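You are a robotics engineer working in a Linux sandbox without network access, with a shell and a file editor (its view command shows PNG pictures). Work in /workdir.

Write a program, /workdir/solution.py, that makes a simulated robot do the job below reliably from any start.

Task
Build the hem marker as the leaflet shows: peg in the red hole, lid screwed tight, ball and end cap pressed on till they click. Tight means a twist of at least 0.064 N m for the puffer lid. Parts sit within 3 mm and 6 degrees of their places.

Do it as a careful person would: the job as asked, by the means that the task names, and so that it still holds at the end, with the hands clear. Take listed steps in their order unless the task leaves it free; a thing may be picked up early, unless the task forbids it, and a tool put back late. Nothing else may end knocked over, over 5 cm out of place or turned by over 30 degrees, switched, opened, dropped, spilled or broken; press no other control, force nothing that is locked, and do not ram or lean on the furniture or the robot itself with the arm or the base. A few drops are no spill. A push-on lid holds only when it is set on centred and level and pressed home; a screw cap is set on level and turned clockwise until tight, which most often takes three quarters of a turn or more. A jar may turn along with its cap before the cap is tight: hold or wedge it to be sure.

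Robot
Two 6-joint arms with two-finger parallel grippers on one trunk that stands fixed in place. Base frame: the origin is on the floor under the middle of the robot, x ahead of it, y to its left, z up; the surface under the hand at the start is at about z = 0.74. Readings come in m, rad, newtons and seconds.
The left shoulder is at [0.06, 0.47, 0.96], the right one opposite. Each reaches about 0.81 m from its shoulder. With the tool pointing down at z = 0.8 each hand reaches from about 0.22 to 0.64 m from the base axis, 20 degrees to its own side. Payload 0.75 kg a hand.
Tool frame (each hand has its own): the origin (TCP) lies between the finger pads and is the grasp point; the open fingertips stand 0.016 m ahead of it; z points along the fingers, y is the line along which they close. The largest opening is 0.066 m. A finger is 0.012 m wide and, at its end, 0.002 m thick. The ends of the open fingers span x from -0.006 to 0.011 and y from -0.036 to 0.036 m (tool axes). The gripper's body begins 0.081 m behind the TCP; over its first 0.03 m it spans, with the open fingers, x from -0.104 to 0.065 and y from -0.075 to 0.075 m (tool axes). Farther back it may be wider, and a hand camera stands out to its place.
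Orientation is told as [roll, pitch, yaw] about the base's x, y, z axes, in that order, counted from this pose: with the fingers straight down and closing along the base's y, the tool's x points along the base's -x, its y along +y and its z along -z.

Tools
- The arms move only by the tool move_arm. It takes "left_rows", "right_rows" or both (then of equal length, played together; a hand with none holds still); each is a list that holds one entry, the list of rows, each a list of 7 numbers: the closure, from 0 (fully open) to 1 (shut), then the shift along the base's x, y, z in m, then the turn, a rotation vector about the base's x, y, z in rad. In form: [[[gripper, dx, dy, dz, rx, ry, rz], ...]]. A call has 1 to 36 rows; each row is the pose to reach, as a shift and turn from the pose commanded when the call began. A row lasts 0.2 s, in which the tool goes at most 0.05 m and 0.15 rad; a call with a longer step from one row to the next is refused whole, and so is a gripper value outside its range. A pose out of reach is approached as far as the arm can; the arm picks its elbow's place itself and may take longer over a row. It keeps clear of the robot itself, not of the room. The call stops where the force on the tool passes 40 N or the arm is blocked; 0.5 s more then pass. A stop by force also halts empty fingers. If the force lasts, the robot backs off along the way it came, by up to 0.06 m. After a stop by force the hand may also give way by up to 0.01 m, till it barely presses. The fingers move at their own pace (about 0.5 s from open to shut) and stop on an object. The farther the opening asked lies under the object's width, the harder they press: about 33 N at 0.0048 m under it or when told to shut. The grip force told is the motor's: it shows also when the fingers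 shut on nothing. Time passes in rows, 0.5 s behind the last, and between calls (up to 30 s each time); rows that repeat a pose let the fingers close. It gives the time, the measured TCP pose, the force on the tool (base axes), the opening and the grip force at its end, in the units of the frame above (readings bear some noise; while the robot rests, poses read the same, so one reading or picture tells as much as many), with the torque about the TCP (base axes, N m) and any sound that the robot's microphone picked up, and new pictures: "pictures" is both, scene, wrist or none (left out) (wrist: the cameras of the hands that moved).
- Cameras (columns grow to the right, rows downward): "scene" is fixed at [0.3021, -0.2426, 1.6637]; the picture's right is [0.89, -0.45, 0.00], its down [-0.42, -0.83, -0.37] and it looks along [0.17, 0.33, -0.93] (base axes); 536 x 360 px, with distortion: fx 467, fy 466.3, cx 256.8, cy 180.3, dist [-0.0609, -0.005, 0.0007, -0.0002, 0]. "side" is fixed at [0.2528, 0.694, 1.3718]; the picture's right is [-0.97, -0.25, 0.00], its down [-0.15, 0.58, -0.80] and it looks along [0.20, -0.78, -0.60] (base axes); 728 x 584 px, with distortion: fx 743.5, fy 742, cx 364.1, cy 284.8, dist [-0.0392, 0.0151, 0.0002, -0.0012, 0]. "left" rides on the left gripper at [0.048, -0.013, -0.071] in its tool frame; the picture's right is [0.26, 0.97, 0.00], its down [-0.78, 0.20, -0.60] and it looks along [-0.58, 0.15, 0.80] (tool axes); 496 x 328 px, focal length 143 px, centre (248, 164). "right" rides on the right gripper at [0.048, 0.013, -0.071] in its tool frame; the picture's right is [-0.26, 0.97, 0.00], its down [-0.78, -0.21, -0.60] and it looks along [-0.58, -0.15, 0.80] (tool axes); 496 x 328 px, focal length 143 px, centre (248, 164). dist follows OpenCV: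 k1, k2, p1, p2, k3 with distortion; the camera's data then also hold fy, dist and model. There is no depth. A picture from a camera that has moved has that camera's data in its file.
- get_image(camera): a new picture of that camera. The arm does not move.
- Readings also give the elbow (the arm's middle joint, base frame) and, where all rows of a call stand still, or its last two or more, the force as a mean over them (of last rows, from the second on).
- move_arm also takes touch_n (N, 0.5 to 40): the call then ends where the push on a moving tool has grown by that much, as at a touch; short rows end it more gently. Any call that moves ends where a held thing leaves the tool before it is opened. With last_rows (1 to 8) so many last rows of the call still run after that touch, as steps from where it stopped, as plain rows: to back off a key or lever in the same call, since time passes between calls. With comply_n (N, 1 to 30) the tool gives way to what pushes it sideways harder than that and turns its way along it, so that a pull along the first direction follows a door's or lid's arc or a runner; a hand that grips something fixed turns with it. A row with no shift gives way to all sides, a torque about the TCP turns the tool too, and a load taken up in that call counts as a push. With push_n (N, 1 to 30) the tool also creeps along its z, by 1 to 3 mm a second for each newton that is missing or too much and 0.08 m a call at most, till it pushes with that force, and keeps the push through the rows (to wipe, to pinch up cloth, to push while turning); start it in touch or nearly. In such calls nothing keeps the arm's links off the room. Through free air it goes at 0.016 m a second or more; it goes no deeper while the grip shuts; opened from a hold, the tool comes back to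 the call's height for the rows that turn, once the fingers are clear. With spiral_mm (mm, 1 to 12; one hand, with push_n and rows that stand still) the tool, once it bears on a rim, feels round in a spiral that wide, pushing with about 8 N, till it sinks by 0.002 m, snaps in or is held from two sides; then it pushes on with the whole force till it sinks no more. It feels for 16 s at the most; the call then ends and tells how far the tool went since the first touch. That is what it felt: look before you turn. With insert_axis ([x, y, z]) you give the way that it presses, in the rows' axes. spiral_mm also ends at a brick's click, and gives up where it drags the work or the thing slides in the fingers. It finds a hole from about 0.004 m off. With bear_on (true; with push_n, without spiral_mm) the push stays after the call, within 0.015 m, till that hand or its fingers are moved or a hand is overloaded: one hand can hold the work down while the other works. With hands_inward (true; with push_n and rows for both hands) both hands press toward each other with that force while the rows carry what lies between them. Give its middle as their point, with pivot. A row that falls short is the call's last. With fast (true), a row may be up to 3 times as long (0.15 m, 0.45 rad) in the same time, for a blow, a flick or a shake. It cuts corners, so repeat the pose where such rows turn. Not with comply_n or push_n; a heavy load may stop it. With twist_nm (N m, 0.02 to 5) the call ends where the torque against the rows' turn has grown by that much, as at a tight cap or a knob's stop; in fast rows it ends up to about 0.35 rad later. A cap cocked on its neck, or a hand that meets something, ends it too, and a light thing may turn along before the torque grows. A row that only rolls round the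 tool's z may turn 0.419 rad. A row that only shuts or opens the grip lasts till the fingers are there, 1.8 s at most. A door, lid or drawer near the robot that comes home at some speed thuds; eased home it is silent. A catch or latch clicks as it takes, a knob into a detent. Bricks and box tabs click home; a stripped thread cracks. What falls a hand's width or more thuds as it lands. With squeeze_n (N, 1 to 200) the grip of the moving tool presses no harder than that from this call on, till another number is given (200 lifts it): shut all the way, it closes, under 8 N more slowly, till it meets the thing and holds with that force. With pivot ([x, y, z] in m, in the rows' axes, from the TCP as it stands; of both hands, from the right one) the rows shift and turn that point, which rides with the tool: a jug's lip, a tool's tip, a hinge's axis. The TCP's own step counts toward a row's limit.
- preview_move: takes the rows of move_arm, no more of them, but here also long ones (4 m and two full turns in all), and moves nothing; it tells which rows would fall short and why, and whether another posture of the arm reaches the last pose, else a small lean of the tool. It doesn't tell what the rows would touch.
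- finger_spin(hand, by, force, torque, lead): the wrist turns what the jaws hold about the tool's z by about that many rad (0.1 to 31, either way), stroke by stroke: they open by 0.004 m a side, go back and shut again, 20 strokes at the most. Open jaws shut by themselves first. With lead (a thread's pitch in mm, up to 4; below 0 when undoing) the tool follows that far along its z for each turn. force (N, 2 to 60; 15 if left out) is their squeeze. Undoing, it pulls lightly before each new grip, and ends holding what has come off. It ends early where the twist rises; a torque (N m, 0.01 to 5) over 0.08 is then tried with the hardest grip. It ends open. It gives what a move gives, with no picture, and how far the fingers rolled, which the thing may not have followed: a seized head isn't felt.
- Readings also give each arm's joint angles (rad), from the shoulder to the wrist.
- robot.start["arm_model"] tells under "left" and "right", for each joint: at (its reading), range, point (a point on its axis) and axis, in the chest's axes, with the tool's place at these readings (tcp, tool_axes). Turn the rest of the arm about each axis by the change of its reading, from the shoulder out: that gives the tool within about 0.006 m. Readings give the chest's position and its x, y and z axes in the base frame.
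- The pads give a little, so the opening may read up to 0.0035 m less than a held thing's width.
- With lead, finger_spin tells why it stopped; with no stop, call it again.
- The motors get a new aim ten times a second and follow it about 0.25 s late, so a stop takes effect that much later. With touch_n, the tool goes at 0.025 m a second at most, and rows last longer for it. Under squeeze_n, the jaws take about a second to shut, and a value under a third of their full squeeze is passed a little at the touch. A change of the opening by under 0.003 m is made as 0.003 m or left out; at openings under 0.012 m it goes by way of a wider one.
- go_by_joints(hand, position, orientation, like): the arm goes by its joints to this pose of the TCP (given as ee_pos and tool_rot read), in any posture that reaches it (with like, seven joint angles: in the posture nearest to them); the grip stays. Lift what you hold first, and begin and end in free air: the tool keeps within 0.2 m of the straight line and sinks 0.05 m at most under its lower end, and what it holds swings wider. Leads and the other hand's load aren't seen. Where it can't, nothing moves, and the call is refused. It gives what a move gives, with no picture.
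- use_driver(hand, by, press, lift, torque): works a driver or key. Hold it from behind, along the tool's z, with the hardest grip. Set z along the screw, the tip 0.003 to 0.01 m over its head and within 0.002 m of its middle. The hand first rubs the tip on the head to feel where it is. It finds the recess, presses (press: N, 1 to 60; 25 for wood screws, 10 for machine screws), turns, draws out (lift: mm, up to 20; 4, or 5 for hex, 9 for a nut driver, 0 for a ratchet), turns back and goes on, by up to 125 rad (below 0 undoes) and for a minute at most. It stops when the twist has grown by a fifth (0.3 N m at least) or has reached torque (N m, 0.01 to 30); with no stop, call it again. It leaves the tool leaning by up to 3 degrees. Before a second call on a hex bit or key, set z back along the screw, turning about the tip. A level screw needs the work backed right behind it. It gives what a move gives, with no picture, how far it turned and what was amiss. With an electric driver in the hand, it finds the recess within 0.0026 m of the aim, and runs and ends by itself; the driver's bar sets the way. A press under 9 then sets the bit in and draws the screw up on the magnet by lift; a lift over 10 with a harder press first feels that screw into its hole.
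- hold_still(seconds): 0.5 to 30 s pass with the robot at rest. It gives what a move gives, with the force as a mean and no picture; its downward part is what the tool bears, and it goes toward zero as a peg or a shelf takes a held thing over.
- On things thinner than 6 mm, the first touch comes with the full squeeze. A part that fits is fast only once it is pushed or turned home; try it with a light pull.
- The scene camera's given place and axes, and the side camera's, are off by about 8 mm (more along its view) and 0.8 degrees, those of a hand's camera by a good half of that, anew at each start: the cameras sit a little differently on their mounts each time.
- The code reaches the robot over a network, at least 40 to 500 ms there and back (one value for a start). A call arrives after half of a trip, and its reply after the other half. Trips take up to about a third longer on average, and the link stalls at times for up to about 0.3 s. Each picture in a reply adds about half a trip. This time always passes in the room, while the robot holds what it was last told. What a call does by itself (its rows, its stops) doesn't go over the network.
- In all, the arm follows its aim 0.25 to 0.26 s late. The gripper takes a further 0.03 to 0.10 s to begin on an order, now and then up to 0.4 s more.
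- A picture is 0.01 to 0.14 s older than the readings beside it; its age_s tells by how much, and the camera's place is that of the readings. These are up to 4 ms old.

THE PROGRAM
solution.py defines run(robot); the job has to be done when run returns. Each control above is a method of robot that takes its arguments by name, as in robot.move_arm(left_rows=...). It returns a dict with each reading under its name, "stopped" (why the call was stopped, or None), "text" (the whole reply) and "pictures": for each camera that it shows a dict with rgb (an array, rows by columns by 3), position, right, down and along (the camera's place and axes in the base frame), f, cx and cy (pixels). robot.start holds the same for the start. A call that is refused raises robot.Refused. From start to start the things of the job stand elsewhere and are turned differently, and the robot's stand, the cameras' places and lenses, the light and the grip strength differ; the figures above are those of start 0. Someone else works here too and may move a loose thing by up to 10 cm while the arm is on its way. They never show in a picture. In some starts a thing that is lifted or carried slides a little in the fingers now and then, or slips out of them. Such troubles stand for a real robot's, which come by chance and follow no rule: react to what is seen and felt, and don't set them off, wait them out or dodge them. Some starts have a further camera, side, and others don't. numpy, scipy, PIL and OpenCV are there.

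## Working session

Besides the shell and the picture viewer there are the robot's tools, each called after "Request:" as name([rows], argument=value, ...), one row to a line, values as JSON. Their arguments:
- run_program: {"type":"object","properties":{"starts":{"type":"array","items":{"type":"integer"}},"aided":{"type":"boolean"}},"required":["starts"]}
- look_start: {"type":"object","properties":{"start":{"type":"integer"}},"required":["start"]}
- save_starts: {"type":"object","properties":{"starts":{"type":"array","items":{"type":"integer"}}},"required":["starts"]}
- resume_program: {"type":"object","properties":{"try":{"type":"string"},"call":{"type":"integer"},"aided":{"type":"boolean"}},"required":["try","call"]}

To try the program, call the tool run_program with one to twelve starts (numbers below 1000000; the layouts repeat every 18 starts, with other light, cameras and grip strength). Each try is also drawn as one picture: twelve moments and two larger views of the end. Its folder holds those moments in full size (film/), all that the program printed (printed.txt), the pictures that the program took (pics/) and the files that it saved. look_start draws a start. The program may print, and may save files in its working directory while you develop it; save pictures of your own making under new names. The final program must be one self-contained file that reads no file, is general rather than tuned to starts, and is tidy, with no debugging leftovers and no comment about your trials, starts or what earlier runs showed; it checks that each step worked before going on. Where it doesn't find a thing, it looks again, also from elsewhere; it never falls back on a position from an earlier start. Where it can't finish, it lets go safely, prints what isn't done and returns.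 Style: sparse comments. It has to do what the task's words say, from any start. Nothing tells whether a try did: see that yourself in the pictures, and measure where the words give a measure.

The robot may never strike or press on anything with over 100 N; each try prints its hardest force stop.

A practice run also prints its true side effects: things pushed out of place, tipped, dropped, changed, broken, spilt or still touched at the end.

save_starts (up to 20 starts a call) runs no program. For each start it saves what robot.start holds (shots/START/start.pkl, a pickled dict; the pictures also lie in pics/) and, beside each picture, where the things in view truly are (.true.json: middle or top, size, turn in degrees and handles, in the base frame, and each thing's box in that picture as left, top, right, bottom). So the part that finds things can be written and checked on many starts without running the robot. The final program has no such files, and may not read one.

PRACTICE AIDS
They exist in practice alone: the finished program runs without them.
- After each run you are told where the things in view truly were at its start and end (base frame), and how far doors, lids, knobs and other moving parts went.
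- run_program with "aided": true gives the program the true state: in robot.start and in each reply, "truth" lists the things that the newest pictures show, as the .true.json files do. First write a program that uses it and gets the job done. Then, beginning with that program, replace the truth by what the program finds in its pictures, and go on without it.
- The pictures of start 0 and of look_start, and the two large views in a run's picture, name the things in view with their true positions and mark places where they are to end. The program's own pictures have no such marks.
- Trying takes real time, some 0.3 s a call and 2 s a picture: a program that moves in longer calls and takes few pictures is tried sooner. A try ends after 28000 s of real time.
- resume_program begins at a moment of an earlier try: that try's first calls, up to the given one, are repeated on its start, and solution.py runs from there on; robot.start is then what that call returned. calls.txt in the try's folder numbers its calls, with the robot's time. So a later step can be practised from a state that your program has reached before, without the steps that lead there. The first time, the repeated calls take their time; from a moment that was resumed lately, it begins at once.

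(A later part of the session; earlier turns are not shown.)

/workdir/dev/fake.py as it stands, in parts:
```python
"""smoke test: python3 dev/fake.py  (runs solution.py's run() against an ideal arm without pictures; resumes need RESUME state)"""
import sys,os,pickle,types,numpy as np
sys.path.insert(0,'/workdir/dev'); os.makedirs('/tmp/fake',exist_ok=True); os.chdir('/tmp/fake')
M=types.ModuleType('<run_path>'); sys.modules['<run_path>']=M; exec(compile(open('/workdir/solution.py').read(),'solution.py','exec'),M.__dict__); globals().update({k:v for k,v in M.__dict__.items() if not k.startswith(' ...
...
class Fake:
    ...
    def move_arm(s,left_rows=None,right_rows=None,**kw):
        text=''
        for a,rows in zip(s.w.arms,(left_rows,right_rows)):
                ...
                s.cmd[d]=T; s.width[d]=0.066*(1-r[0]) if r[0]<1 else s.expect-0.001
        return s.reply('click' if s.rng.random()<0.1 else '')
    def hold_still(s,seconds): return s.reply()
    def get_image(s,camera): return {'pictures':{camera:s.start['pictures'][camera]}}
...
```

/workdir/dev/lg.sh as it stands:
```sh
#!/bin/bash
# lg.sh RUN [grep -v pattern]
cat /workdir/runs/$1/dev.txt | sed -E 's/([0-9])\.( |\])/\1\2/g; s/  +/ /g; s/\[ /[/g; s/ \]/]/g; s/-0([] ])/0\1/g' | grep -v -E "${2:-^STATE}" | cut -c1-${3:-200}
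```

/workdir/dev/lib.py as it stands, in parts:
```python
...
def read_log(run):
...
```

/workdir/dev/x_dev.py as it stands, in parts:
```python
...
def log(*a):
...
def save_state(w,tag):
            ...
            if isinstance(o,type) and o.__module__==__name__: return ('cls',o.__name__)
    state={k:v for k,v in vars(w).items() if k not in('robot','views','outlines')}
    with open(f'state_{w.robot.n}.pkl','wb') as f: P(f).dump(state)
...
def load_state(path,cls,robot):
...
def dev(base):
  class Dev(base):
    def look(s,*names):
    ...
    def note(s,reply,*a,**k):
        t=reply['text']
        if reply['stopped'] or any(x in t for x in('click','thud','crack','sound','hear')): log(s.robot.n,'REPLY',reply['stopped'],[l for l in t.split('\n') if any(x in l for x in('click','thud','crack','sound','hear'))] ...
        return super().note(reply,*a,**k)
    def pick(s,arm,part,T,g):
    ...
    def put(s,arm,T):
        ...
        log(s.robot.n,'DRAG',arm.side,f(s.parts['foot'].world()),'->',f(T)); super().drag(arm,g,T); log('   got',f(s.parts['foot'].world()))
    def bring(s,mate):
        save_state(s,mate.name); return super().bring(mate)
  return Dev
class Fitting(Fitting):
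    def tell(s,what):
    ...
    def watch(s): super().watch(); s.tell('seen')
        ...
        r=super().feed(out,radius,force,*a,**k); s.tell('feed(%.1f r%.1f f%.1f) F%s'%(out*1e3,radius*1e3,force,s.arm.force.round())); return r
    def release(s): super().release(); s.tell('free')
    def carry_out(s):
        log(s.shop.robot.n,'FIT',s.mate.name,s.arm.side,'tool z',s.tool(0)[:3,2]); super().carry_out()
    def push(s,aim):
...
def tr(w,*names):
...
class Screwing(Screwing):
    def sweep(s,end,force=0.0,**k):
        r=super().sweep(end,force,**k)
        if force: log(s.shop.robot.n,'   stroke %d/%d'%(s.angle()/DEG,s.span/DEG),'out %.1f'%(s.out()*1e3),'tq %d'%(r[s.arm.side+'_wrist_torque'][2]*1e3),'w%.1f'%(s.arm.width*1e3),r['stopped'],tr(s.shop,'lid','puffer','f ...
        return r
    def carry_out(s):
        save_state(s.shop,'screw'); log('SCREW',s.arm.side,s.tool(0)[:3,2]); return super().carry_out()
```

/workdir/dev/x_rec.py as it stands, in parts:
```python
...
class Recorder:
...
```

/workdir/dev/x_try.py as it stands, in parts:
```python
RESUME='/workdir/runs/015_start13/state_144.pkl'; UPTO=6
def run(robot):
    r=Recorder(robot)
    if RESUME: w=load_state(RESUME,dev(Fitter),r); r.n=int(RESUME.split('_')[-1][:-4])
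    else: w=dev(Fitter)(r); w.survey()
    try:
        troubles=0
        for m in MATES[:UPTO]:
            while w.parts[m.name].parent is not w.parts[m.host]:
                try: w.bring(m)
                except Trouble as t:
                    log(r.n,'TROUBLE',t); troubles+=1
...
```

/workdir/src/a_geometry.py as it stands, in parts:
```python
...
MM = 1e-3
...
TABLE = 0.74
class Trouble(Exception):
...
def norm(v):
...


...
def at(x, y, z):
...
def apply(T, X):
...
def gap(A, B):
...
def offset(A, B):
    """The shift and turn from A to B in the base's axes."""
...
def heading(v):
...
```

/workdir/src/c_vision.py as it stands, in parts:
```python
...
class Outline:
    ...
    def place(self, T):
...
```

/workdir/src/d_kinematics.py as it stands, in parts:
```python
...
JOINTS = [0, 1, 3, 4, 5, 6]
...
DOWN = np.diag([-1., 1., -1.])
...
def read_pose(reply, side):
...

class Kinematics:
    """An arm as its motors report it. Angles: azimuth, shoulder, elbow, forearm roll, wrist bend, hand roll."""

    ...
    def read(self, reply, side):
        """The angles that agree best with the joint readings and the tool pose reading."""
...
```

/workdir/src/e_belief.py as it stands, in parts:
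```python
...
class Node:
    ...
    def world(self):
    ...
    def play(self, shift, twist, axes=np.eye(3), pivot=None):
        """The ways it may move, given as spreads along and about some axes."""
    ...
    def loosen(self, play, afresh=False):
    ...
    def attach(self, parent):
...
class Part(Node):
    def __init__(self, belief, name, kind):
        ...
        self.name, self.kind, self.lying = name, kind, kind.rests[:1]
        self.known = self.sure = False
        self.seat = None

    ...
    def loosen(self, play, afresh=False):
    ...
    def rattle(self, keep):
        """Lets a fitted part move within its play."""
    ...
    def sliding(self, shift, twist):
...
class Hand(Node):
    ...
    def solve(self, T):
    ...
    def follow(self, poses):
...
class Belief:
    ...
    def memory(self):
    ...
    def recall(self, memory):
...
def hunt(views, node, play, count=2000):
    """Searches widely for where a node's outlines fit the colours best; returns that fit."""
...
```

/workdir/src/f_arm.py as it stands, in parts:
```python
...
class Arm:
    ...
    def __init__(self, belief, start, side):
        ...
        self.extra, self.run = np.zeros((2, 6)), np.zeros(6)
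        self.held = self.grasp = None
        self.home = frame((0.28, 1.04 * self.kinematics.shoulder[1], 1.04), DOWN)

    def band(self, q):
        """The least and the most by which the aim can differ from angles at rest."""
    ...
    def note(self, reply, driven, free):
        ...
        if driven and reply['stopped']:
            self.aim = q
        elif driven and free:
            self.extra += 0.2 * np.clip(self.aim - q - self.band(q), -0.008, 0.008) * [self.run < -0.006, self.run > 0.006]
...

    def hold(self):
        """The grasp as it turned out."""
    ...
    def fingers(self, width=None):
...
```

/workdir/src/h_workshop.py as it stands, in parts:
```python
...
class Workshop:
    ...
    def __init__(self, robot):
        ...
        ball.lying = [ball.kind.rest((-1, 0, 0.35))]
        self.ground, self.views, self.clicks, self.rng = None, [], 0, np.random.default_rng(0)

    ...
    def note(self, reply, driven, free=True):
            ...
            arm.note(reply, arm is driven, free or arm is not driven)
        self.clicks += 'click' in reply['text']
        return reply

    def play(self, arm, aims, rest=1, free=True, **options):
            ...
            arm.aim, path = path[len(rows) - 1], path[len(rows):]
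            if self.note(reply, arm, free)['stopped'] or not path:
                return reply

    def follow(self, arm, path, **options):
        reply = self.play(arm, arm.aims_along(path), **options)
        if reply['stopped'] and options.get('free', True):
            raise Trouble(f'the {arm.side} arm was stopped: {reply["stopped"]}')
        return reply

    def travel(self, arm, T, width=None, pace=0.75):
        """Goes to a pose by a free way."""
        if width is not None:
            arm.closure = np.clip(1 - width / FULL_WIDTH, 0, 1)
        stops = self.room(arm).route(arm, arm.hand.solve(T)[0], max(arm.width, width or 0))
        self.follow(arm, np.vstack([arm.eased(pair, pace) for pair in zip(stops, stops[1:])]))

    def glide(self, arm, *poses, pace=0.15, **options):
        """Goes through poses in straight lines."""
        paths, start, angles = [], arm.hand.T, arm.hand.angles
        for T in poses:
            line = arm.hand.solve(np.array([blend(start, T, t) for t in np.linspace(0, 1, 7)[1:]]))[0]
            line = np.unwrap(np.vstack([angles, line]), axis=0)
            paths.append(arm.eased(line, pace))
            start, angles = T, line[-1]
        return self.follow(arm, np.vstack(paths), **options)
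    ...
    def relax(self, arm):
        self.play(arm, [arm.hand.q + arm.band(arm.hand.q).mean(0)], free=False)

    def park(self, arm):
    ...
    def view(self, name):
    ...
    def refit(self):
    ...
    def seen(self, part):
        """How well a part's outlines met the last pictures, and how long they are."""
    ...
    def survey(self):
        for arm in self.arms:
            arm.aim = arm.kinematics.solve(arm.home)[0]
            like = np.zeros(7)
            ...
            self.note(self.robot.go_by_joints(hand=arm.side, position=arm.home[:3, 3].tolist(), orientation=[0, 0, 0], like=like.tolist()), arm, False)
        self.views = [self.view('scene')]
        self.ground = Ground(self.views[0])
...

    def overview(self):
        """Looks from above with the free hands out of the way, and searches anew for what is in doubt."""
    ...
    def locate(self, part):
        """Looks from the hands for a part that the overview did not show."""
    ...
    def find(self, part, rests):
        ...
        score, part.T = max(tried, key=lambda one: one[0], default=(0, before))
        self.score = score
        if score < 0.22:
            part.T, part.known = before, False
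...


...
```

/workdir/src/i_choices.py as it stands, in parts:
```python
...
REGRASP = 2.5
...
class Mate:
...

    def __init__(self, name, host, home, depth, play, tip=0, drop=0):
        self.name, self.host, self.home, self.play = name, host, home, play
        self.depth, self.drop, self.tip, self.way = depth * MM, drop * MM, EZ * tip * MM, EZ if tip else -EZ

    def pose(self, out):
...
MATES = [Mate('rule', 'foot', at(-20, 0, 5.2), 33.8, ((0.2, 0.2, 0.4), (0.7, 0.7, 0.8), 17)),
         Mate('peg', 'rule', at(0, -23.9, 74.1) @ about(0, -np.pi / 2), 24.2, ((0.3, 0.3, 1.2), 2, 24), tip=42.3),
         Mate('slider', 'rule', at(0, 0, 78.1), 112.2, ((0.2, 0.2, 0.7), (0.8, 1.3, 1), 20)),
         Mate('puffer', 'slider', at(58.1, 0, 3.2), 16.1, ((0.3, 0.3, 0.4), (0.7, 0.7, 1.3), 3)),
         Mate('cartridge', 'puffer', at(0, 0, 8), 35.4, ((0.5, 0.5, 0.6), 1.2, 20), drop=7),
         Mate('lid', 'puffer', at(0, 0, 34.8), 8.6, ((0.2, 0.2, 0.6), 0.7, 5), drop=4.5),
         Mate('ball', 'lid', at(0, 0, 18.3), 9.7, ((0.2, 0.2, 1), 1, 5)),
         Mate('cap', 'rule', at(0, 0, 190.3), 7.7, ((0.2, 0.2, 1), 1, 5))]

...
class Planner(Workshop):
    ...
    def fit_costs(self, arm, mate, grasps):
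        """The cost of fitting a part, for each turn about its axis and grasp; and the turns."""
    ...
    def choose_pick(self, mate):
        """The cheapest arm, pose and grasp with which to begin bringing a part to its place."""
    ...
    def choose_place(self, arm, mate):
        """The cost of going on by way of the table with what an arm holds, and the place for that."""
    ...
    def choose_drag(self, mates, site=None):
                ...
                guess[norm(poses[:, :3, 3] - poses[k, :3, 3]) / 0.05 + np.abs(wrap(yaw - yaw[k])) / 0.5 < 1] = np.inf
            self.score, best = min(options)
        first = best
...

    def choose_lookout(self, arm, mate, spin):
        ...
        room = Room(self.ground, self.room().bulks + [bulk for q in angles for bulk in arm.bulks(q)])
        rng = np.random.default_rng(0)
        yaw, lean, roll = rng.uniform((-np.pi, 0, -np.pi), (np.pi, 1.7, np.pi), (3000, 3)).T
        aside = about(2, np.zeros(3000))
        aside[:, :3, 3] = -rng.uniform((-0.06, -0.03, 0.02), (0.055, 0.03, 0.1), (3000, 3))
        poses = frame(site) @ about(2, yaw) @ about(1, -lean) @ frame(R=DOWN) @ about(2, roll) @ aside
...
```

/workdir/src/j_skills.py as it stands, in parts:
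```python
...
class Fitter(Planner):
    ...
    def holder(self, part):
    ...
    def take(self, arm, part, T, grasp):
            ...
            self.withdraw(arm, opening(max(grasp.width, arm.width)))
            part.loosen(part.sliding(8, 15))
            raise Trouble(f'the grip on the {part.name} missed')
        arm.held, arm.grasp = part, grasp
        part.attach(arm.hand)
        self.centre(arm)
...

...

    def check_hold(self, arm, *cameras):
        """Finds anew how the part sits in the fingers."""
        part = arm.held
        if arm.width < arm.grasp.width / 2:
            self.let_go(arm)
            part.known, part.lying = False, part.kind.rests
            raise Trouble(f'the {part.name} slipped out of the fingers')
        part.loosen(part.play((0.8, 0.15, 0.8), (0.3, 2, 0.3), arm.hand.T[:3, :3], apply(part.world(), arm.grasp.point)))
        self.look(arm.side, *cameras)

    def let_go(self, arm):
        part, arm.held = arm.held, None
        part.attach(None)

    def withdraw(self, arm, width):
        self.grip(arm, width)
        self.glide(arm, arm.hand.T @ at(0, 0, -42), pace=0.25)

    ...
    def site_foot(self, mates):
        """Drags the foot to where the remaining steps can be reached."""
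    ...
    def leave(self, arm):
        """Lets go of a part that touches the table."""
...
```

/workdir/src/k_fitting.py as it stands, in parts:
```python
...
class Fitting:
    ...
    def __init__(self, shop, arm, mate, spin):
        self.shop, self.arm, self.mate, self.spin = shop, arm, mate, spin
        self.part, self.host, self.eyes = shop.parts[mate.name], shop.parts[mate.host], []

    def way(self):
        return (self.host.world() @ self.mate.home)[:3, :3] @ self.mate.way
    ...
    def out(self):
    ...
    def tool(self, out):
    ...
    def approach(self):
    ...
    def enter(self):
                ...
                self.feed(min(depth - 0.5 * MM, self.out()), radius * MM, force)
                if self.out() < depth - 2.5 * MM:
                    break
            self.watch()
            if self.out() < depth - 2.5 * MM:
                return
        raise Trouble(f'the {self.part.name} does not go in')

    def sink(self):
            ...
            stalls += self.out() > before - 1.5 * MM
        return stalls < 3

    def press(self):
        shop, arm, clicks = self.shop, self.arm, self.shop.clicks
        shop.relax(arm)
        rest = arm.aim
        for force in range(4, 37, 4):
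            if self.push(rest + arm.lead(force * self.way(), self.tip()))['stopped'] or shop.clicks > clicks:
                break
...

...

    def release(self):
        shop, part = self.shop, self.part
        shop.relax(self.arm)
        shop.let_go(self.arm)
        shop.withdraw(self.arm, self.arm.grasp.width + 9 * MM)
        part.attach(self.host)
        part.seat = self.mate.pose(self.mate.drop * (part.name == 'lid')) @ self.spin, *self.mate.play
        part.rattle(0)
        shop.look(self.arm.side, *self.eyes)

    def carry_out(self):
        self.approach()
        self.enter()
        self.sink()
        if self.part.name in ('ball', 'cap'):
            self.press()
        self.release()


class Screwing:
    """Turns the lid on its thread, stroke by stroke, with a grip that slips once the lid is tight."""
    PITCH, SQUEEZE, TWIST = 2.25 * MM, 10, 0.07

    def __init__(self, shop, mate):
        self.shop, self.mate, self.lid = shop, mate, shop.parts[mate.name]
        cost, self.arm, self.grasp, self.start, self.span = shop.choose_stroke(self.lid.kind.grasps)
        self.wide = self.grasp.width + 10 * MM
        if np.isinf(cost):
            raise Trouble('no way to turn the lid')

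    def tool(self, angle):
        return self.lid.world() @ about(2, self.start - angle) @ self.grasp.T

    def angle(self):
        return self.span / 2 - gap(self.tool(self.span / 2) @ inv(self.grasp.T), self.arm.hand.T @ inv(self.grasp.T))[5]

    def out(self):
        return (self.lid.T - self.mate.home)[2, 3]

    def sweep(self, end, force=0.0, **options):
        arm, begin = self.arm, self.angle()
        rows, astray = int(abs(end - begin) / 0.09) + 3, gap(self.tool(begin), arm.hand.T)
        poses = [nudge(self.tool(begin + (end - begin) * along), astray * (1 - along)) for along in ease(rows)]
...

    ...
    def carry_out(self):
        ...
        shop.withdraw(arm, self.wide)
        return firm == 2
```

View /workdir/v/a.png

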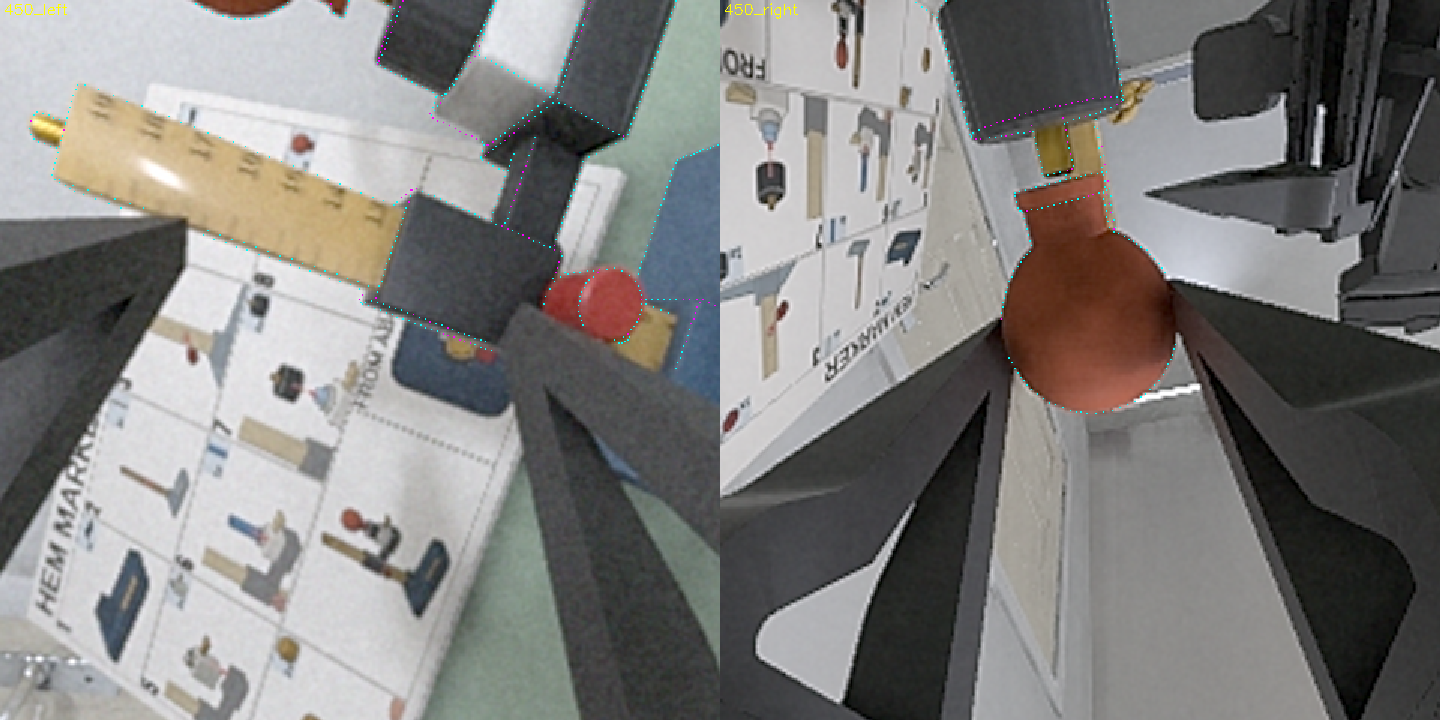

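```bash
cd /workdir; python3 - <<'E'
def sub(p,a,b,n=1):
    s=open(p).read(); assert a in s,(p,a); open(p,'w').write(s.replace(a,b) if n==0 else s.replace(a,b,n))
sub('src/d_kinematics.py','''class Kinematics:''','''def told_pose(T):
    M = T[:3, :3] @ DOWN
    angles = [np.arctan2(M[2, 1], M[2, 2]), np.arctan2(-M[2, 0], np.hypot(*M[2, 1:])), heading(M[:, 0])]
    return {'position': T[:3, 3].tolist(), 'orientation': [float(a) for a in angles]}


class Kinematics:''')
sub('src/f_arm.py',"        self.held = self.grasp = None\n","        self.held = self.grasp = None\n        self.adrift = True\n")
sub('src/f_arm.py',"            self.aim = q\n","            self.aim, self.adrift = q, True\n")
p='src/h_workshop.py'
sub(p,'''            if self.note(reply, arm, free)['stopped'] or not path:
                return reply
''','''            self.note(reply, arm, free)
            if arm.held and arm.width < arm.grasp.width / 2:
                self.lose(arm)
            if reply['stopped'] or not path:
                return reply

    def let_go(self, arm):
        part, arm.held = arm.held, None
        part.attach(None)

    def lose(self, arm):
        part = arm.held
        self.let_go(arm)
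        part.known, part.lying = False, part.kind.rests[:1 if part.name == 'foot' else None]
        raise Trouble(f'the {part.name} slipped out of the fingers')

    def anchor(self, arm, aim):
        """Sets the aim outright: rows only shift it, and a stop leaves it unknown."""
        like = np.zeros(7)
        like[JOINTS] = arm.kinematics.sign * (aim - arm.kinematics.zero)
        reply = self.robot.go_by_joints(hand=arm.side, like=like.tolist(), **told_pose(arm.kinematics.tool(aim)))
        arm.aim, arm.adrift = aim, False
        self.note(reply, arm, False)
''')
sub(p,'''    def follow(self, arm, path, **options):
''','''    def follow(self, arm, path, **options):
        if arm.adrift:
            self.relax(arm)
''')
sub(p,'''        self.play(arm, [arm.hand.q + arm.band(arm.hand.q).mean(0)], free=False)
''','''        aim = arm.hand.q + arm.band(arm.hand.q).mean(0)
        if arm.adrift:
            with suppress(self.robot.Refused):
                return self.anchor(arm, aim)
        self.play(arm, [aim], free=False)
''')
s=open(p).read(); a=s.index("            arm.aim = arm.kinematics.solve(arm.home)[0]"); b=s.index("        self.views = [self.view('scene')]")
open(p,'w').write(s[:a]+"            self.anchor(arm, arm.kinematics.solve(arm.home)[0])\n"+s[b:])
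sub(p,"        self.score = score\n","")
sub('src/i_choices.py',"self.score, best = min(options)","best = min(options)[1]")
sub('src/i_choices.py','''        rng = np.random.default_rng(0)
        yaw, lean, roll = rng.uniform(''','''        yaw, lean, roll = self.rng.uniform(''')
sub('src/i_choices.py',"-rng.uniform((-0.06,","-self.rng.uniform((-0.06,")

p='src/j_skills.py'; s=open(p).read()
a=s.index("    def check_hold("); b=s.index("    def withdraw(")
s=s[:a]+'''    def check_hold(self, arm, *cameras):
        """Finds anew how the part sits in the fingers."""
        part, axes = arm.held, arm.hand.T[:3, :3]
        part.loosen(part.play((0.8, 0.15, 0.8), (0.3, 2, 0.3), axes, apply(part.world(), arm.grasp.point)))
        before = self.belief.memory()
        self.look(arm.side, *cameras)
        quality, after = self.seen(part)[0], self.belief.memory()
        if quality < 0.7:
            self.belief.recall(before)
            slide = part.play((10, 0.5, 10), (2, 35, 2), axes, arm.hand.T[:3, 3])
            hunt(self.views, part, slide)
            part.loosen(slide / 5)
            self.refit()
            if self.seen(part)[0] < quality + 0.1:
                self.belief.recall(after)

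'''+s[b:]
s=s.replace('''        arm.held, arm.grasp = part, grasp
''','''        arm.held, arm.grasp, arm.source, part.seat = part, grasp, part.world(), None
''').replace('''            part.loosen(part.sliding(8, 15))
''','''            part.loosen(part.sliding(8, 15))
            grasp.cost += 0.4
''')
a=s.index("    def bring(")
s=s[:a]+'''    def set_down(self, arm, mate):
        part = arm.held
        if apply(part.world(), part.kind.bulk.corners)[:, 2].min() < TABLE + 4 * MM:
            return self.leave(arm)
        T = self.choose_place(arm, mate)[1]
        self.put(arm, arm.source if T is None else T)

    def bring(self, mate):
        """Takes a part to its place, or lays it down where it can be taken better."""
        part, foot = self.parts[mate.name], self.parts['foot']
        arm = self.holder(part)
        if not (arm and foot.known and foot.sure):
            self.overview()
            self.locate(foot)
        if not arm:
            if self.site is None or norm(gap(self.site, foot.world())[:3]) > 0.015:
                self.site_foot(MATES[MATES.index(mate):])
            self.locate(part)
            cost, arm, T, grasp = self.choose_pick(mate)
            if np.isinf(cost):
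                self.site = None
                raise Trouble(f'no way to take the {part.name}')
            self.pick(arm, part, T, grasp)
        costs, spins = self.fit_costs(arm, mate, [arm.hold()])
        cost, T = self.choose_place(arm, mate) if costs.min() > REGRASP + 0.5 else (np.inf, None)
        if cost < costs.min():
            return self.put(arm, T)
        if np.isinf(costs.min()):
            raise Trouble(f'no way on with the {part.name}')
        Fitting(self, arm, mate, spins[costs.argmin()]).carry_out()

    def press_on(self, mate):
        """Takes hold again of a part that stopped short of its place."""
        part = self.parts[mate.name]
        options = [(arm, *self.fit_costs(arm, mate, part.kind.grasps)) for arm in self.arms]
        arm, costs, spins = min(options, key=lambda option: option[1].min())
        if np.isinf(costs.min()):
            raise Trouble(f'no way to take hold of the {part.name} again')
        k, g = np.unravel_index(costs.argmin(), costs.shape)
        fitting = Fitting(self, arm, mate, spins[k])
        self.take(arm, part, fitting.host.world() @ mate.pose(fitting.out()) @ spins[k], part.kind.grasps[g])
        fitting.carry_out()

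    def advance(self, mate):
        part = self.parts[mate.name]
        if part.parent is not self.parts[mate.host]:
            self.bring(mate)
        elif part.seat and part.name == 'lid':
            Screwing(self, mate).carry_out()
        else:
            self.press_on(mate)

    def build(self):
        self.survey()
        for mate in MATES:
            part, troubles = self.parts[mate.name], 0
            for _ in range(12):
                try:
                    if troubles > 1 and self.holder(part):
                        self.set_down(self.holder(part), mate)
                        troubles = 0
                    self.advance(mate)
                except Trouble as trouble:
                    print(trouble)
                    troubles += 1
                if part.done:
                    break
            else:
                return

    def finish(self):
        undone = [mate for mate in MATES if not self.parts[mate.name].done]
        for arm in self.arms:
            with suppress(Trouble, self.robot.Refused):
                if arm.held:
                    self.set_down(arm, undone[0])
                self.park(arm)
        print('not done: ' + ', '.join(mate.name for mate in undone) if undone else 'the hem marker is built')
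'''
open(p,'w').write(s)
sub('src/f_arm.py',"self.held = self.grasp = None","self.held = self.grasp = self.source = None")
sub('src/e_belief.py',"self.known = self.sure = False","self.known = self.sure = self.done = False")

p='src/k_fitting.py'; s=open(p).read()
a=s.index("    def release(self):"); b=s.index("class Screwing:")
s=s[:a]+'''    def release(self):
        """Lets go, and sees whether the part has stayed and is home."""
        shop, arm, part, mate, left = self.shop, self.arm, self.part, self.mate, max(self.out(), 0)
        rest = mate.drop * (part.name == 'lid')
        if arm.held:
            shop.relax(arm)
            shop.let_go(arm)
        shop.withdraw(arm, arm.grasp.width + 9 * MM)
        part.attach(self.host)
        part.known, part.T = True, mate.pose((left + rest) / 2) @ self.spin
        part.loosen(part.play(0.4, 1), afresh=True)
        part.loosen(part.play((0, 0, 1.5 + abs(left - rest) / 2 / MM), 0, part.world()[:3, :3]))
        shop.look(arm.side, *self.eyes)
        if shop.seen(part)[0] < 0.4:
            part.attach(None)
            part.known, part.lying = False, part.kind.rests
            raise Trouble(f'the {part.name} did not stay in its place')
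        if self.out() > rest + 2.5 * MM or mate.clicks and not self.clicked:
            raise Trouble(f'the {part.name} is not home')
        part.seat, part.done = (mate.pose(rest) @ self.spin, *mate.play), part.name != 'lid'
        part.rattle(0.3)

    def entered(self):
        return self.out() < self.mate.depth - 2.5 * MM and norm(gap(self.tool(self.out()) @ self.part.T, self.part.world())[:3]) < 8 * MM

    def carry_out(self):
        try:
            if not self.entered():
                self.approach()
                self.enter()
            self.sink()
            if self.mate.clicks:
                self.press()
        except Trouble:
            if not self.entered():
                raise
        self.release()


'''+s[b:]
s=s.replace("shop.parts[mate.host], []\n","shop.parts[mate.host], []\n        self.clicks = shop.clicks\n")
s=s.replace("shop, arm, clicks = self.shop, self.arm, self.shop.clicks","shop, arm = self.shop, self.arm").replace("shop.clicks > clicks:","shop.clicks > self.clicks:")
s=s.replace("mate.clicks and not self.clicked","mate.clicks and shop.clicks == self.clicks")
s=s.replace('''                if self.out() < depth - 2.5 * MM:
                    break
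            self.watch()
            if self.out() < depth - 2.5 * MM:
                return
''','''                if self.entered():
                    break
            self.watch()
            if self.entered():
                return
        self.shop.glide(self.arm, self.tool(depth + 0.02), free=False)
''').replace("        return stalls < 3\n","")
s=s.replace("PITCH, SQUEEZE, TWIST = 2.25 * MM, 10, 0.07","PITCH, SQUEEZE, TWIST = 2.25 * MM, 13, 0.07")
s=s.replace('''        arm, begin = self.arm, self.angle()
''','''        if self.arm.adrift:
            self.shop.relax(self.arm)
        arm, begin = self.arm, self.angle()
''').replace("        return firm == 2\n","""        if firm < 2:
            raise Trouble('the lid does not get tight')
        self.lid.done = True
""")
s+='''

def run(robot):
    shop = Fitter(robot)
    try:
        shop.build()
    except (Trouble, robot.Refused) as trouble:
        print(trouble)
    shop.finish()
'''
open(p,'w').write(s)
sub('src/i_choices.py','''play, tip=0, drop=0):
        self.name, self.host, self.home, self.play = name, host, home, play''','''play, tip=0, drop=0, clicks=False):
        self.name, self.host, self.home, self.play, self.clicks = name, host, home, play, clicks''')
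sub('src/i_choices.py',"9.7, ((0.2, 0.2, 1), 1, 5))","9.7, ((0.2, 0.2, 1), 1, 5), clicks=True)")
sub('src/i_choices.py',"7.7, ((0.2, 0.2, 1), 1, 5))","7.7, ((0.2, 0.2, 1), 1, 5), clicks=True)")
sub('dev/x_dev.py','''    def bring(s,mate):
        save_state(s,mate.name); return super().bring(mate)''','''    def advance(s,mate):
        save_state(s,mate.name)
        try: return super().advance(mate)
        except Trouble as t: log(s.robot.n,'TROUBLE',t); raise
    def anchor(s,arm,aim):
        q=arm.hand.T; super().anchor(arm,aim); log(s.robot.n,'anchor',offset(q,arm.hand.T)[:3]*1e3,s.robot.last['stopped'])''')
sub('dev/x_dev.py',"def release(s): super().release(); s.tell('free')","""def release(s):
        try: super().release()
        finally: s.tell('FREE q%.2f %s'%(s.shop.seen(s.part)[0],tr(s.shop,s.mate.name,s.mate.host)))""")
sub('dev/x_dev.py',"        save_state(s.shop,'screw'); log(","        log(")
sub('dev/fake.py',"    def hold_still(","""    def go_by_joints(s,hand,position,orientation,like):
        a=s.w.arms[hand=='right']; s.cmd[hand]=read_pose({'x_tool_rot':orientation,'x_ee_pos':position},'x'); s.aim[hand]=a.kinematics.zero+a.kinematics.sign*np.array(like)[JOINTS]
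        assert norm(gap(s.cmd[hand],a.kinematics.tool(s.aim[hand])))<1e-6; return s.reply()
    def hold_still(""")
E
cat > dev/x_exp.py <<'E'
RESUME='/workdir/runs/020_start13/state_393.pkl'
def run(robot):
    r=Recorder(robot); w=load_state(RESUME,dev(Fitter),r); r.n=int(RESUME.split('_')[-1][:-4])
    for a in w.arms: a.adrift=False
    for p in w.parts.values(): p.done=bool(p.seat) and p.name!='lid'
    try:
        lid=w.parts['lid']; lid.seat=(at(0,0,35.5),*MATES[5].play); lid.T=at(0,0,35.5)
        w.withdraw(w.arms[1],40*MM)
        for m in MATES[5:]:
            for k in range(3):
                with suppress(Trouble): w.advance(m)
                if w.parts[m.name].done: break
            else: break
            log(tr(w,m.name,m.host),w.parts[m.name].T[:3,3]*1e3)
        w.finish(); w.overview(); save_state(w,'end')
    except Exception:
        log(traceback.format_exc()); print(traceback.format_exc().splitlines()[-1])
E
sed -i "s/        return s.reply('click' if s.rng.random()<0.1 else '')/        o=s.reply('click' if s.rng.random()<0.2 else ''); o['stopped']='twist' if kw.get('twist_nm') and s.rng.random()<0.7 else None; return o/" dev/fake.py
python3 dev/build.py all dev/x_rec.py dev/x_dev.py dev/x_exp.py; time python3 dev/fake.py 12500 | grep -v -e look -e REPLY -e push -e seen -e feed| cut -c1-150 
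```

```text
2205 lines
the hem marker is built
STATE 395 lid
SCREW right [-0.1  0.2 -1. ]
402    stroke 74/74 out 0.7 tq 0 w29.0 twist lid [0 0 0] y0 tNone | puf [0 0 0] y0 tNone | foo [0 0 0] y0 tNone
404 anchor [-0. -0. -0.] None
409    stroke 74/74 out 0.2 tq 0 w29.0 twist lid [0 0 0] y0 tNone | puf [0 0 0] y0 tNone | foo [0 0 0] y0 tNone
412 anchor [-0. -0.  0.] None
lid [0 0 0] y0 tNone | puf [0 0 0] y0 tNone [ 0.   0.  34.8]
STATE 413 ball
415 PICK ball right z [-0.1 -0.1 -1. ] at [ 363.5 -320.4  755.6] t 30 cpu 3
423 held [-0. -0.  0. -0.  0. -0.] width 40.0
423 FIT ball right tool z [-0.1  1.  -0.3]
450    ball FREE q0.90 bal [0 0 0] y0 tNone | lid [0 0 0] y0 tNone side [0. 0.] past 9.7 out 0.0 slant [0. 0. 0.]
bal [0 0 0] y0 tNone | lid [0 0 0] y0 tNone [ 0.   0.  18.3]
STATE 450 cap
455 PICK cap right z [ 0.4  0.2 -0.9] at [394.8  19.5 740. ] t 101 cpu 6
464 held [-0. -0.  0.  0. -0.  0.] width 20.4
464 FIT cap right tool z [ 0.1  0.4 -0.9]
492    cap FREE q0.90 cap [0 0 0] y0 tNone | rul [0 0 0] y0 tNone side [0. 0.] past 7.7 out 0.0 slant [0. 0. 0.]
cap [0 0 0] y0 tNone | rul [0 0 0] y0 tNone [  0.    0.  190.3]
STATE 496 end

real	0m6.237s
user	0m8.417s
sys	0m0.244s
```

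```bash
cd /workdir; cat > dev/ed.py <<'E'
def sub(p,a,b,n=1):
    p='/workdir/'+p; s=open(p).read(); assert a in s,(p,a); open(p,'w').write(s.replace(a,b) if n==0 else s.replace(a,b,n))
def cut(p,a,b,new):
    p='/workdir/'+p; s=open(p).read(); i=s.index(a); j=s.index(b,i) if b else len(s); open(p,'w').write(s[:i]+new+s[j:])
E
python3 - <<'E'
import sys; sys.path.insert(0,'dev'); from ed import *
sub('src/h_workshop.py',"        self.clicks += 'click' in reply['text']\n","        if driven.held and 'click' in reply['text']:\n            driven.held.clicked = True\n")
sub('src/h_workshop.py',"self.ground, self.views, self.clicks, self.rng = None, [], 0,","self.ground, self.views, self.rng = None, [],")
sub('src/e_belief.py',"self.sure = self.done = False","self.sure = self.clicked = self.done = False")
sub('src/k_fitting.py',"        self.clicks = shop.clicks\n","")
sub('src/k_fitting.py',"shop.clicks > self.clicks:","self.part.clicked:")
sub('src/k_fitting.py',"shop.clicks == self.clicks","not part.clicked")
sub('src/k_fitting.py',"            if self.mate.clicks:\n","            if self.mate.clicks and not self.part.clicked:\n")
sub('dev/x_exp.py',"p.done=bool(p.seat) and p.name!='lid'","p.done=bool(p.seat) and p.name!='lid'; p.clicked=False")
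E
python3 dev/build.py all dev/x_rec.py dev/x_dev.py dev/x_exp.py; python3 dev/fake.py 200 | tail -3
```

```text
2205 lines
484 look s lea 0.90/100 foo 0.90/100 res 0.90/100 rul 0.90/100 peg 0.90/100 sli 0.90/100 puf 0.90/100 car 0.90/100 lid 0.90/100 bal 0.90/100 cap 0.90/100
STATE 484 end
```

Request:
resume_program(try="020_start13", call=393, aided=true)

```text
start 13: the program ran to its end; ended at 1174 s after 138 calls; force stops 3, the hardest at 40 N; side effects: none; picture: runs/022_start13/film.png
truly, at the start (base frame, m): marker foot middle [0.466, -0.092, 0.76], turned -85.0 degrees; marker rule middle [0.335, -0.069, 0.76], turned 173.0 degrees; height peg middle [0.355, 0.159, 0.761], turned -46.0 degrees; marker slider middle [0.462, 0.184, 0.761], turned 11.0 degrees; chalk puffer middle [0.371, -0.216, 0.762], turned -51.0 degrees; chalk cartridge middle [0.511, -0.244, 0.762], turned 162.0 degrees; puffer lid middle [0.454, -0.213, 0.754], turned -93.0 degrees; puffer ball middle [0.376, -0.305, 0.759], turned 130.0 degrees; end cap middle [0.393, 0.017, 0.748], turned 40.0 degrees; rule rest middle [0.336, -0.065, 0.747], turned -97.0 degrees; hem marker leaflet middle [0.648, 0.052, 0.873], turned -90.0 degrees; largest tulle tier middle [0.48, -0.46, 0.796], turned 90.0 degrees; neck ruff middle [0.295, -0.445, 0.745], turned 90.0 degrees; model bodice middle [0.284, -0.545, 0.78], turned -90.0 degrees
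truly, at the end (base frame, m): marker foot middle [0.466, -0.092, 0.76], turned -85.0 degrees; marker rule middle [0.466, -0.073, 0.845], turned -85.0 degrees; height peg middle [0.458, -0.073, 0.82], turned -86.0 degrees; marker slider middle [0.468, -0.104, 0.842], turned -85.0 degrees; chalk puffer middle [0.472, -0.141, 0.845], turned -85.0 degrees; puffer lid middle [0.471, -0.132, 0.874], turned -90.0 degrees; puffer ball middle [0.472, -0.133, 0.904], turned -176.0 degrees; end cap middle [0.393, 0.017, 0.748], turned 40.0 degrees; model bodice middle [0.284, -0.545, 0.78], turned -90.0 degrees; neck ruff middle [0.295, -0.445, 0.745], turned 90.0 degrees; satin sash middle [0.28, -0.63, 0.754], turned 90.0 degrees; neck finial middle [0.355, -0.605, 0.753], turned 90.0 degrees; largest tulle tier middle [0.48, -0.46, 0.796], turned 90.0 degrees; large tulle tier middle [0.49, -0.645, 0.786], turned 90.0 degrees; model form foot middle [0.35, -0.805, 0.756], turned -90.0 degrees
truly, parts that move: door lever turns from 0 (shut) to 40 (open) degrees: -0 at the start, -0 to -0 on the way, -0 at the end
not done: ball, cap
```

```bash
cd /workdir; dev/lg.sh 022_start13 '^STATE| look '
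```

```text
SCREW right [-0.1 0.2 -1]
402 stroke 74/74 out 0.9 tq 50 w29.3 None lid [468 -133 874] y-35 t2 | puf [469 -142 845] y-88 t2 | foo [466 -92 760] y-85 t0
408 REPLY stopped in row 16 (right hand): the torque grew by the amount asked; the commanded pose is now the measured one []
408 stroke 68/74 out 0.5 tq -30 w29.0 stopped in row 16 (right hand): the torque grew by the amount asked; the commanded pose is now the measured one lid [466 -132 874] y-95 t1 | puf [466 -142 845] y-
410 anchor [-0.2 -0.4 -0.2] None
415 REPLY stopped in row 5 (right hand): the torque grew by the amount asked; the commanded pose is now the measured one []
415 stroke 6/74 out 0.2 tq 10 w29.0 stopped in row 5 (right hand): the torque grew by the amount asked; the commanded pose is now the measured one lid [469 -132 874] y-94 t2 | puf [469 -142 845] y-89 
418 anchor [0 0 0.1] None
lid [470 -132 874] y-92 t2 | puf [470 -142 845] y-87 t2 [0.1 0 35]
421 PICK ball right z [-0.1 -0.1 -1] at [363.5 -320.4 755.6] t 932 cpu 3
429 held [0.5 0.2 -0.5 -0.2 -0.6 0.4] width 37.0
429 FIT ball right tool z [-0.1 1 -0.3]
431 ball seen side [-1.6 -1.7] past -20.2 out 29.9 slant [-3.4 -0.3 0]
436 ball seen side [0.9 -3] past -17.1 out 26.8 slant [-5.6 -0.3 0.1]
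439 ball seen side [0.2 0.2] past -4.0 out 13.7 slant [-0.3 0.6 0]
440 ball feed(9.2 r1.6 f1.0) F[-4 -2 2] side [0.2 -1.7] past 4.6 out 5.1 slant [-0.3 0 0]
442 ball seen side [-0.2 0] past 4.6 out 5.1 slant [-0.4 0.9 0]
443 ball feed(0.0 r0.6 f1.0) F[2 1 4] side [0.4 0.5] past 8.2 out 1.5 slant [0.3 0 0]
445 ball seen side [-0.5 0.2] past 7.1 out 2.6 slant [-0.8 -0.1 0]
446 ball feed(0.0 r0.6 f1.0) F[3 -2 7] side [-0.6 1.4] past 7.3 out 2.4 slant [0.7 -0.2 0]
448 ball seen side [-0.5 0.3] past 7.1 out 2.6 slant [0.4 -0.4 0]
449 ball feed(0.0 r1.1 f2.0) F[-5 -1 7] side [0.4 1.8] past 6.9 out 2.8 slant [0.4 -0.2 0]
451 ball seen side [-0.3 0.3] past 7.0 out 2.7 slant [0.5 -0.6 0]
452 ball feed(0.0 r1.6 f3.0) F[2 0 8] side [0 0.7] past 7.6 out 2.1 slant [0.5 -0.1 0]
454 ball seen side [-0.1 0.4] past 7.1 out 2.6 slant [-0.1 -0.5 0]
456 ball push F[1 0 6] w38.6 bal [472 -136 904] y-174 t3 | foo [466 -92 760] y-85 t0 side [0 0.6] past 6.9 out 2.8 slant [-0.1 -0.5 0]
457 ball push F[2 0 11] w38.6 bal [472 -136 903] y-174 t3 | foo [466 -92 760] y-85 t0 side [0.2 1.5] past 7.8 out 1.9 slant [-0.2 -0.4 0]
458 ball push F[0 -3 17] w38.6 bal [473 -136 902] y-174 t3 | foo [466 -92 760] y-85 t0 side [0.8 1.4] past 9.0 out 0.7 slant [-0.3 -0.3 0]
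459 REPLY None ['heard: snap']
459 ball push F[4 -1 22] w38.6 bal [472 -137 901] y-175 t3 | foo [466 -92 760] y-85 t0 side [1.2 1.4] past 10.2 out -0.5 slant [-0.3 -0.1 0]
460 ball push F[-1 -3 28] w38.6 bal [473 -137 900] y-175 t3 | foo [466 -92 760] y-85 t0 side [1.6 1.6] past 10.6 out -0.9 slant [-0.4 -0.1 0]
461 ball push F[-1 -4 34] w38.4 bal [473 -137 900] y-175 t4 | foo [466 -92 760] y-85 t0 side [2.4 1.9] past 10.8 out -1.1 slant [-0.4 0 0]
462 REPLY stopped in row 6 (right hand): the force on the tool passed its limit at 40 N (the readings are from after the stop); the commanded pose is now the measured one []
462 ball push F[-3 -2 6] w38.4 bal [473 -137 902] y-175 t5 | foo [466 -92 760] y-85 t0 side [2 1.4] past 8.6 out 1.1 slant [0 0.4 0]
463 ball push F[-2 -1 0] w38.4 bal [472 -137 903] y-174 t4 | foo [466 -92 760] y-85 t0 side [1.4 0.9] past 7.5 out 2.2 slant [-0.3 -0.5 0]
464 anchor [-0.1 0.1 0.3] None
466 ball seen side [0.1 0] past 8.2 out 1.5 slant [0.2 0 0]
471 ball FREE q0.94 bal [471 -133 904] y-175 t2 | lid [471 -132 874] y-90 t2 side [-0.1 0] past 8.1 out 1.6 slant [-0.1 0 0]
471 TROUBLE the ball is not home
481 FIT ball right tool z [0.1 0.2 -1]
482 ball feed(0.0 r0.6 f1.0) F[-2 -2 5] side [-0.4 0.9] past 8.4 out 1.3 slant [0 -0.2 0]
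483 ball seen side [-0.7 -0.4] past 7.3 out 2.4 slant [-1.2 -0.2 0]
484 ball feed(0.0 r1.1 f2.0) F[3 2 2] side [-0.5 -0.1] past 7.4 out 2.3 slant [0.2 0.1 0]
485 ball seen side [-0.3 -0.2] past 7.1 out 2.6 slant [-0.8 0.1 0]
486 ball feed(0.0 r1.6 f3.0) F[4 1 4] side [0.3 0] past 7.6 out 2.1 slant [0.2 0.1 0]
487 ball seen side [0.1 -0.2] past 7.2 out 2.5 slant [-0.4 0 0]
489 ball push F[-5 -3 3] w38.2 bal [471 -135 903] y-175 t3 | foo [466 -92 760] y-85 t0 side [0.6 -1] past 7.1 out 2.6 slant [-0.6 0.2 0]
490 ball push F[-2 -3 11] w38.2 bal [472 -135 902] y-176 t3 | foo [466 -92 760] y-85 t0 side [0.6 -0.8] past 8.2 out 1.5 slant [-0.6 0.3 0]
491 ball push F[-2 -3 17] w38.2 bal [471 -136 901] y-176 t3 | foo [466 -92 760] y-85 t0 side [1.8 -0.9] past 9.1 out 0.6 slant [-0.7 0.5 0]
492 ball push F[3 2 24] w38.2 bal [472 -136 901] y-176 t4 | foo [466 -92 760] y-85 t0 side [2.4 -0.5] past 9.6 out 0.1 slant [-0.6 0.6 0]
493 ball push F[1 -1 30] w38.4 bal [472 -138 900] y-176 t4 | foo [466 -92 760] y-85 t0 side [3.8 -0.4] past 10.5 out -0.8 slant [-0.7 0.6 0]
494 ball push F[0 -3 35] w38.2 bal [471 -139 899] y-176 t5 | foo [466 -92 760] y-85 t0 side [5.3 -1.4] past 11.5 out -1.8 slant [-0.8 1 0.1]
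495 REPLY stopped in row 3 (right hand): the force on the tool passed its limit at 40 N (the readings are from after the stop); the commanded pose is now the measured one []
495 ball push F[2 1 6] w38.2 bal [473 -138 902] y-176 t5 | foo [466 -92 760] y-85 t0 side [3.5 0] past 8.9 out 0.8 slant [-0.3 0.4 0]
496 ball push F[0 2 0] w38.2 bal [472 -136 905] y-176 t4 | foo [466 -92 760] y-85 t0 side [2 -0.3] past 6.0 out 3.7 slant [-0.6 0.3 0]
497 anchor [-0.3 -0.1 0] None
498 ball seen side [2.1 -0.1] past 6.5 out 3.2 slant [-0.9 0.8 0.1]
502 ball FREE q1.00 bal [471 -133 904] y-176 t2 | lid [471 -132 874] y-90 t2 side [-0.1 0] past 7.8 out 1.9 slant [-0.3 0 0]
502 TROUBLE the ball is not home
508 FIT ball right tool z [0.1 0.2 -1]
509 ball feed(0.0 r0.6 f1.0) F[2 0 6] side [-0.5 0.2] past 7.9 out 1.8 slant [0.2 -0.1 0]
510 ball seen side [-0.6 -0.3] past 7.1 out 2.6 slant [-0.3 0.1 0]
511 ball feed(0.0 r1.1 f2.0) F[-6 -5 6] side [-0.7 0.7] past 7.3 out 2.4 slant [0.2 -0.1 0]
512 ball seen side [-0.3 -0.5] past 7.0 out 2.7 slant [-0.1 -0.2 0]
513 ball feed(0.0 r1.6 f3.0) F[-5 -4 7] side [0 0] past 7.6 out 2.1 slant [0.4 0 0]
514 ball seen side [-0.2 -0.4] past 7.2 out 2.5 slant [-0.3 0 0]
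516 ball push F[0 -1 5] w38.1 bal [472 -134 903] y-175 t2 | foo [466 -92 760] y-85 t0 side [0.8 -1.4] past 7.1 out 2.6 slant [-0.3 0.3 0]
517 ball push F[-2 -3 10] w38.1 bal [471 -135 902] y-175 t3 | foo [466 -92 760] y-85 t0 side [1.8 -1.9] past 8.0 out 1.7 slant [-0.4 0.3 0]
518 ball push F[-4 -3 16] w38.1 bal [471 -135 901] y-175 t3 | foo [466 -92 760] y-85 t0 side [2.5 -2.1] past 9.0 out 0.7 slant [-0.4 0.5 0]
519 ball push F[-2 -3 22] w38.1 bal [471 -136 901] y-176 t3 | foo [466 -92 760] y-85 t0 side [3.2 -2.1] past 9.2 out 0.5 slant [-0.4 0.7 0]
520 ball push F[2 -2 30] w38.1 bal [471 -137 900] y-176 t4 | foo [466 -92 760] y-85 t0 side [4 -2.1] past 10.3 out -0.6 slant [-0.5 0.8 0]
521 ball push F[-1 -4 35] w38.1 bal [472 -138 900] y-176 t5 | foo [466 -92 760] y-85 t0 side [5.3 -2] past 11.0 out -1.3 slant [-0.7 0.8 0]
522 REPLY stopped in row 6 (right hand): the force on the tool passed its limit at 40 N (the readings are from after the stop); the commanded pose is now the measured one []
522 ball push F[1 1 6] w38.1 bal [473 -137 902] y-176 t5 | foo [466 -92 760] y-85 t0 side [4.3 -1] past 8.5 out 1.2 slant [-0.2 0.5 0]
523 ball push F[1 0 0] w38.1 bal [473 -136 904] y-176 t4 | foo [466 -92 760] y-85 t0 side [3.2 -0.6] past 6.5 out 3.2 slant [-0.4 0.2 0]
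524 anchor [-0.2 0 0.1] None
525 ball seen side [4.6 -0.3] past 6.8 out 2.9 slant [0.5 0.8 0]
529 ball FREE q0.96 bal [472 -133 904] y-176 t2 | lid [471 -132 874] y-90 t2 side [0.1 0] past 7.5 out 2.2 slant [0.3 0.1 0]
529 TROUBLE the ball is not home
```

```bash
cd /workdir; python3 - <<'E'
import sys; sys.path.insert(0,'dev'); from ed import *; from lib import *
d,L=read_log('022_start13')
for n,m,kw,o in L:
    if n==459: print(o['text']); print(list(o))
sub('src/h_workshop.py',"'click' in reply['text']","any(sound in reply['text'] for sound in ('click', 'snap'))")
sub('src/i_choices.py',"at(0, 0, 18.3), 9.7,","at(0, 0, 20.2), 7.8,")
sub('src/i_choices.py',"at(0, 0, 190.3), 7.7,","at(0, 0, 191), 7,")
sub('src/k_fitting.py',"range(4, 37, 4)","range(6, 28, 3)")
sub('dev/x_dev.py',"for x in('click','thud','crack','sound','hear')): log(s.robot.n,'REPLY',reply['stopped'],","for x in('click','thud','crack','sound','hear')): log(s.robot.n,'REPLY',(reply['stopped'] or '').split(';')[0].split('): ')[-1][:45],")
sub('dev/x_dev.py',"r['stopped'],tr(s.shop,'lid','puffer','foot'))","tr(s.shop,'lid','foot'))")
sub('dev/x_dev.py',"        except Trouble as t: log(s.robot.n,'TROUBLE',t); raise","""        except Trouble as t:
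            log(s.robot.n,'TROUBLE',t,tr(s,mate.name)); s.__dict__.setdefault('bad',[]).append(mate.name)
            if s.bad.count(mate.name)>=MOST: raise RuntimeError('too many troubles: '+str(t))
            raise""")
E
cat > dev/x_try.py <<'E'
MOST=4; RESUME=None
def run(robot):
    r=Recorder(robot); t0=time.time()
    if RESUME: w=load_state(RESUME,dev(Fitter),r); r.n=int(RESUME.split('_')[-1][:-4]); w.survey=lambda:None; w.bad=[]
    else: w=dev(Fitter)(r)
    try: w.build(); w.finish()
    except Exception:
        log(traceback.format_exc()); print(traceback.format_exc().splitlines()[-1])
    log('END calls',r.n,'cpu %.0f'%time.process_time(),[m.name for m in MATES if not w.parts[m.name].done])
E
python3 - <<'E'
import sys; sys.path.insert(0,'/workdir/dev'); from ed import *
sub('src/j_skills.py',"""            for _ in range(12):
                try:""","""            for _ in range(12):
                if part.done:
                    break
                try:""")
sub('src/j_skills.py',"""                if part.done:
                    break
            else:
                return
""","""            if not part.done:
                return
""")
sub('dev/x_dev.py',"not in('robot','views','outlines')","not in('robot','views','outlines','survey')")
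E
python3 dev/build.py all dev/x_rec.py dev/x_dev.py dev/x_try.py; (for i in $(seq 1 40); do sleep 60; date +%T; top -bn1 | head -12 | tail -6; free -m | head -2|tail -1; done > /tmp/top.log 2>&1 &) ; du -sh runs; df -h /workdir | tail -1
```

```text
clock: 1020.1
left_ee_pos: [0.4101, -0.0693, 0.8876]
left_tool_rot: [-1.355, -0.229, 0.878]
left_wrist_force: [-0.4, 1.2, 1.3]
left_mean force: [-0.37, 0.71, 0.52]
left_wrist_torque: [-0.02, 0.03, 0.04]
left_width: 0.0659
left_grasp_force: 0.0
left_joint angles: [1.14, 0.754, 0.0, 1.585, -2.337, 0.702, -2.363]
left_elbow: [0.1641, 0.244, 1.1381]
right_ee_pos: [0.4656, -0.1395, 0.903]
right_tool_rot: [-0.258, -1.36, 1.932]
right_wrist_force: [4.0, -0.9, 22.2]
right_mean force: [3.74, -1.23, 21.7]
right_wrist_torque: [0.29, 0.1, 0.18]
right_width: 0.0386
right_grasp_force: 33.3
right_joint angles: [0.309, 0.677, 0.0, 1.682, 1.574, 1.278, -2.395]
right_elbow: [0.283, -0.3991, 1.1569]
right joints allow a turn about the tool's z of: [5.411, -0.524]
chest position: [-0.0003, 0.0, 0.9599]
chest axes: [[1.0, 0.0, 0.0004], [0.0, 1.0, 0.0], [-0.0004, 0.0, 1.0]]
heard: snap
['stopped', 'text', 'clock', 'left_ee_pos', 'left_tool_rot', 'left_wrist_force', 'left_mean force', 'left_wrist_torque', 'left_width', 'left_grasp_force', 'left_joint angles', 'left_elbow', 'right_ee_pos', 'right_tool_rot', 'right_wrist_force', 'right_mean force', 'right_wrist_torque', 'right_width', 'right_grasp_force', 'right_joint angles', 'right_elbow', "right joints allow a turn about the tool's z of", 'chest position', 'chest axes', 'heard', 'truth', 'pictures']
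2200 lines
1.2G	runs
/dev/vda        252G  2.8G   79G   4% /
```

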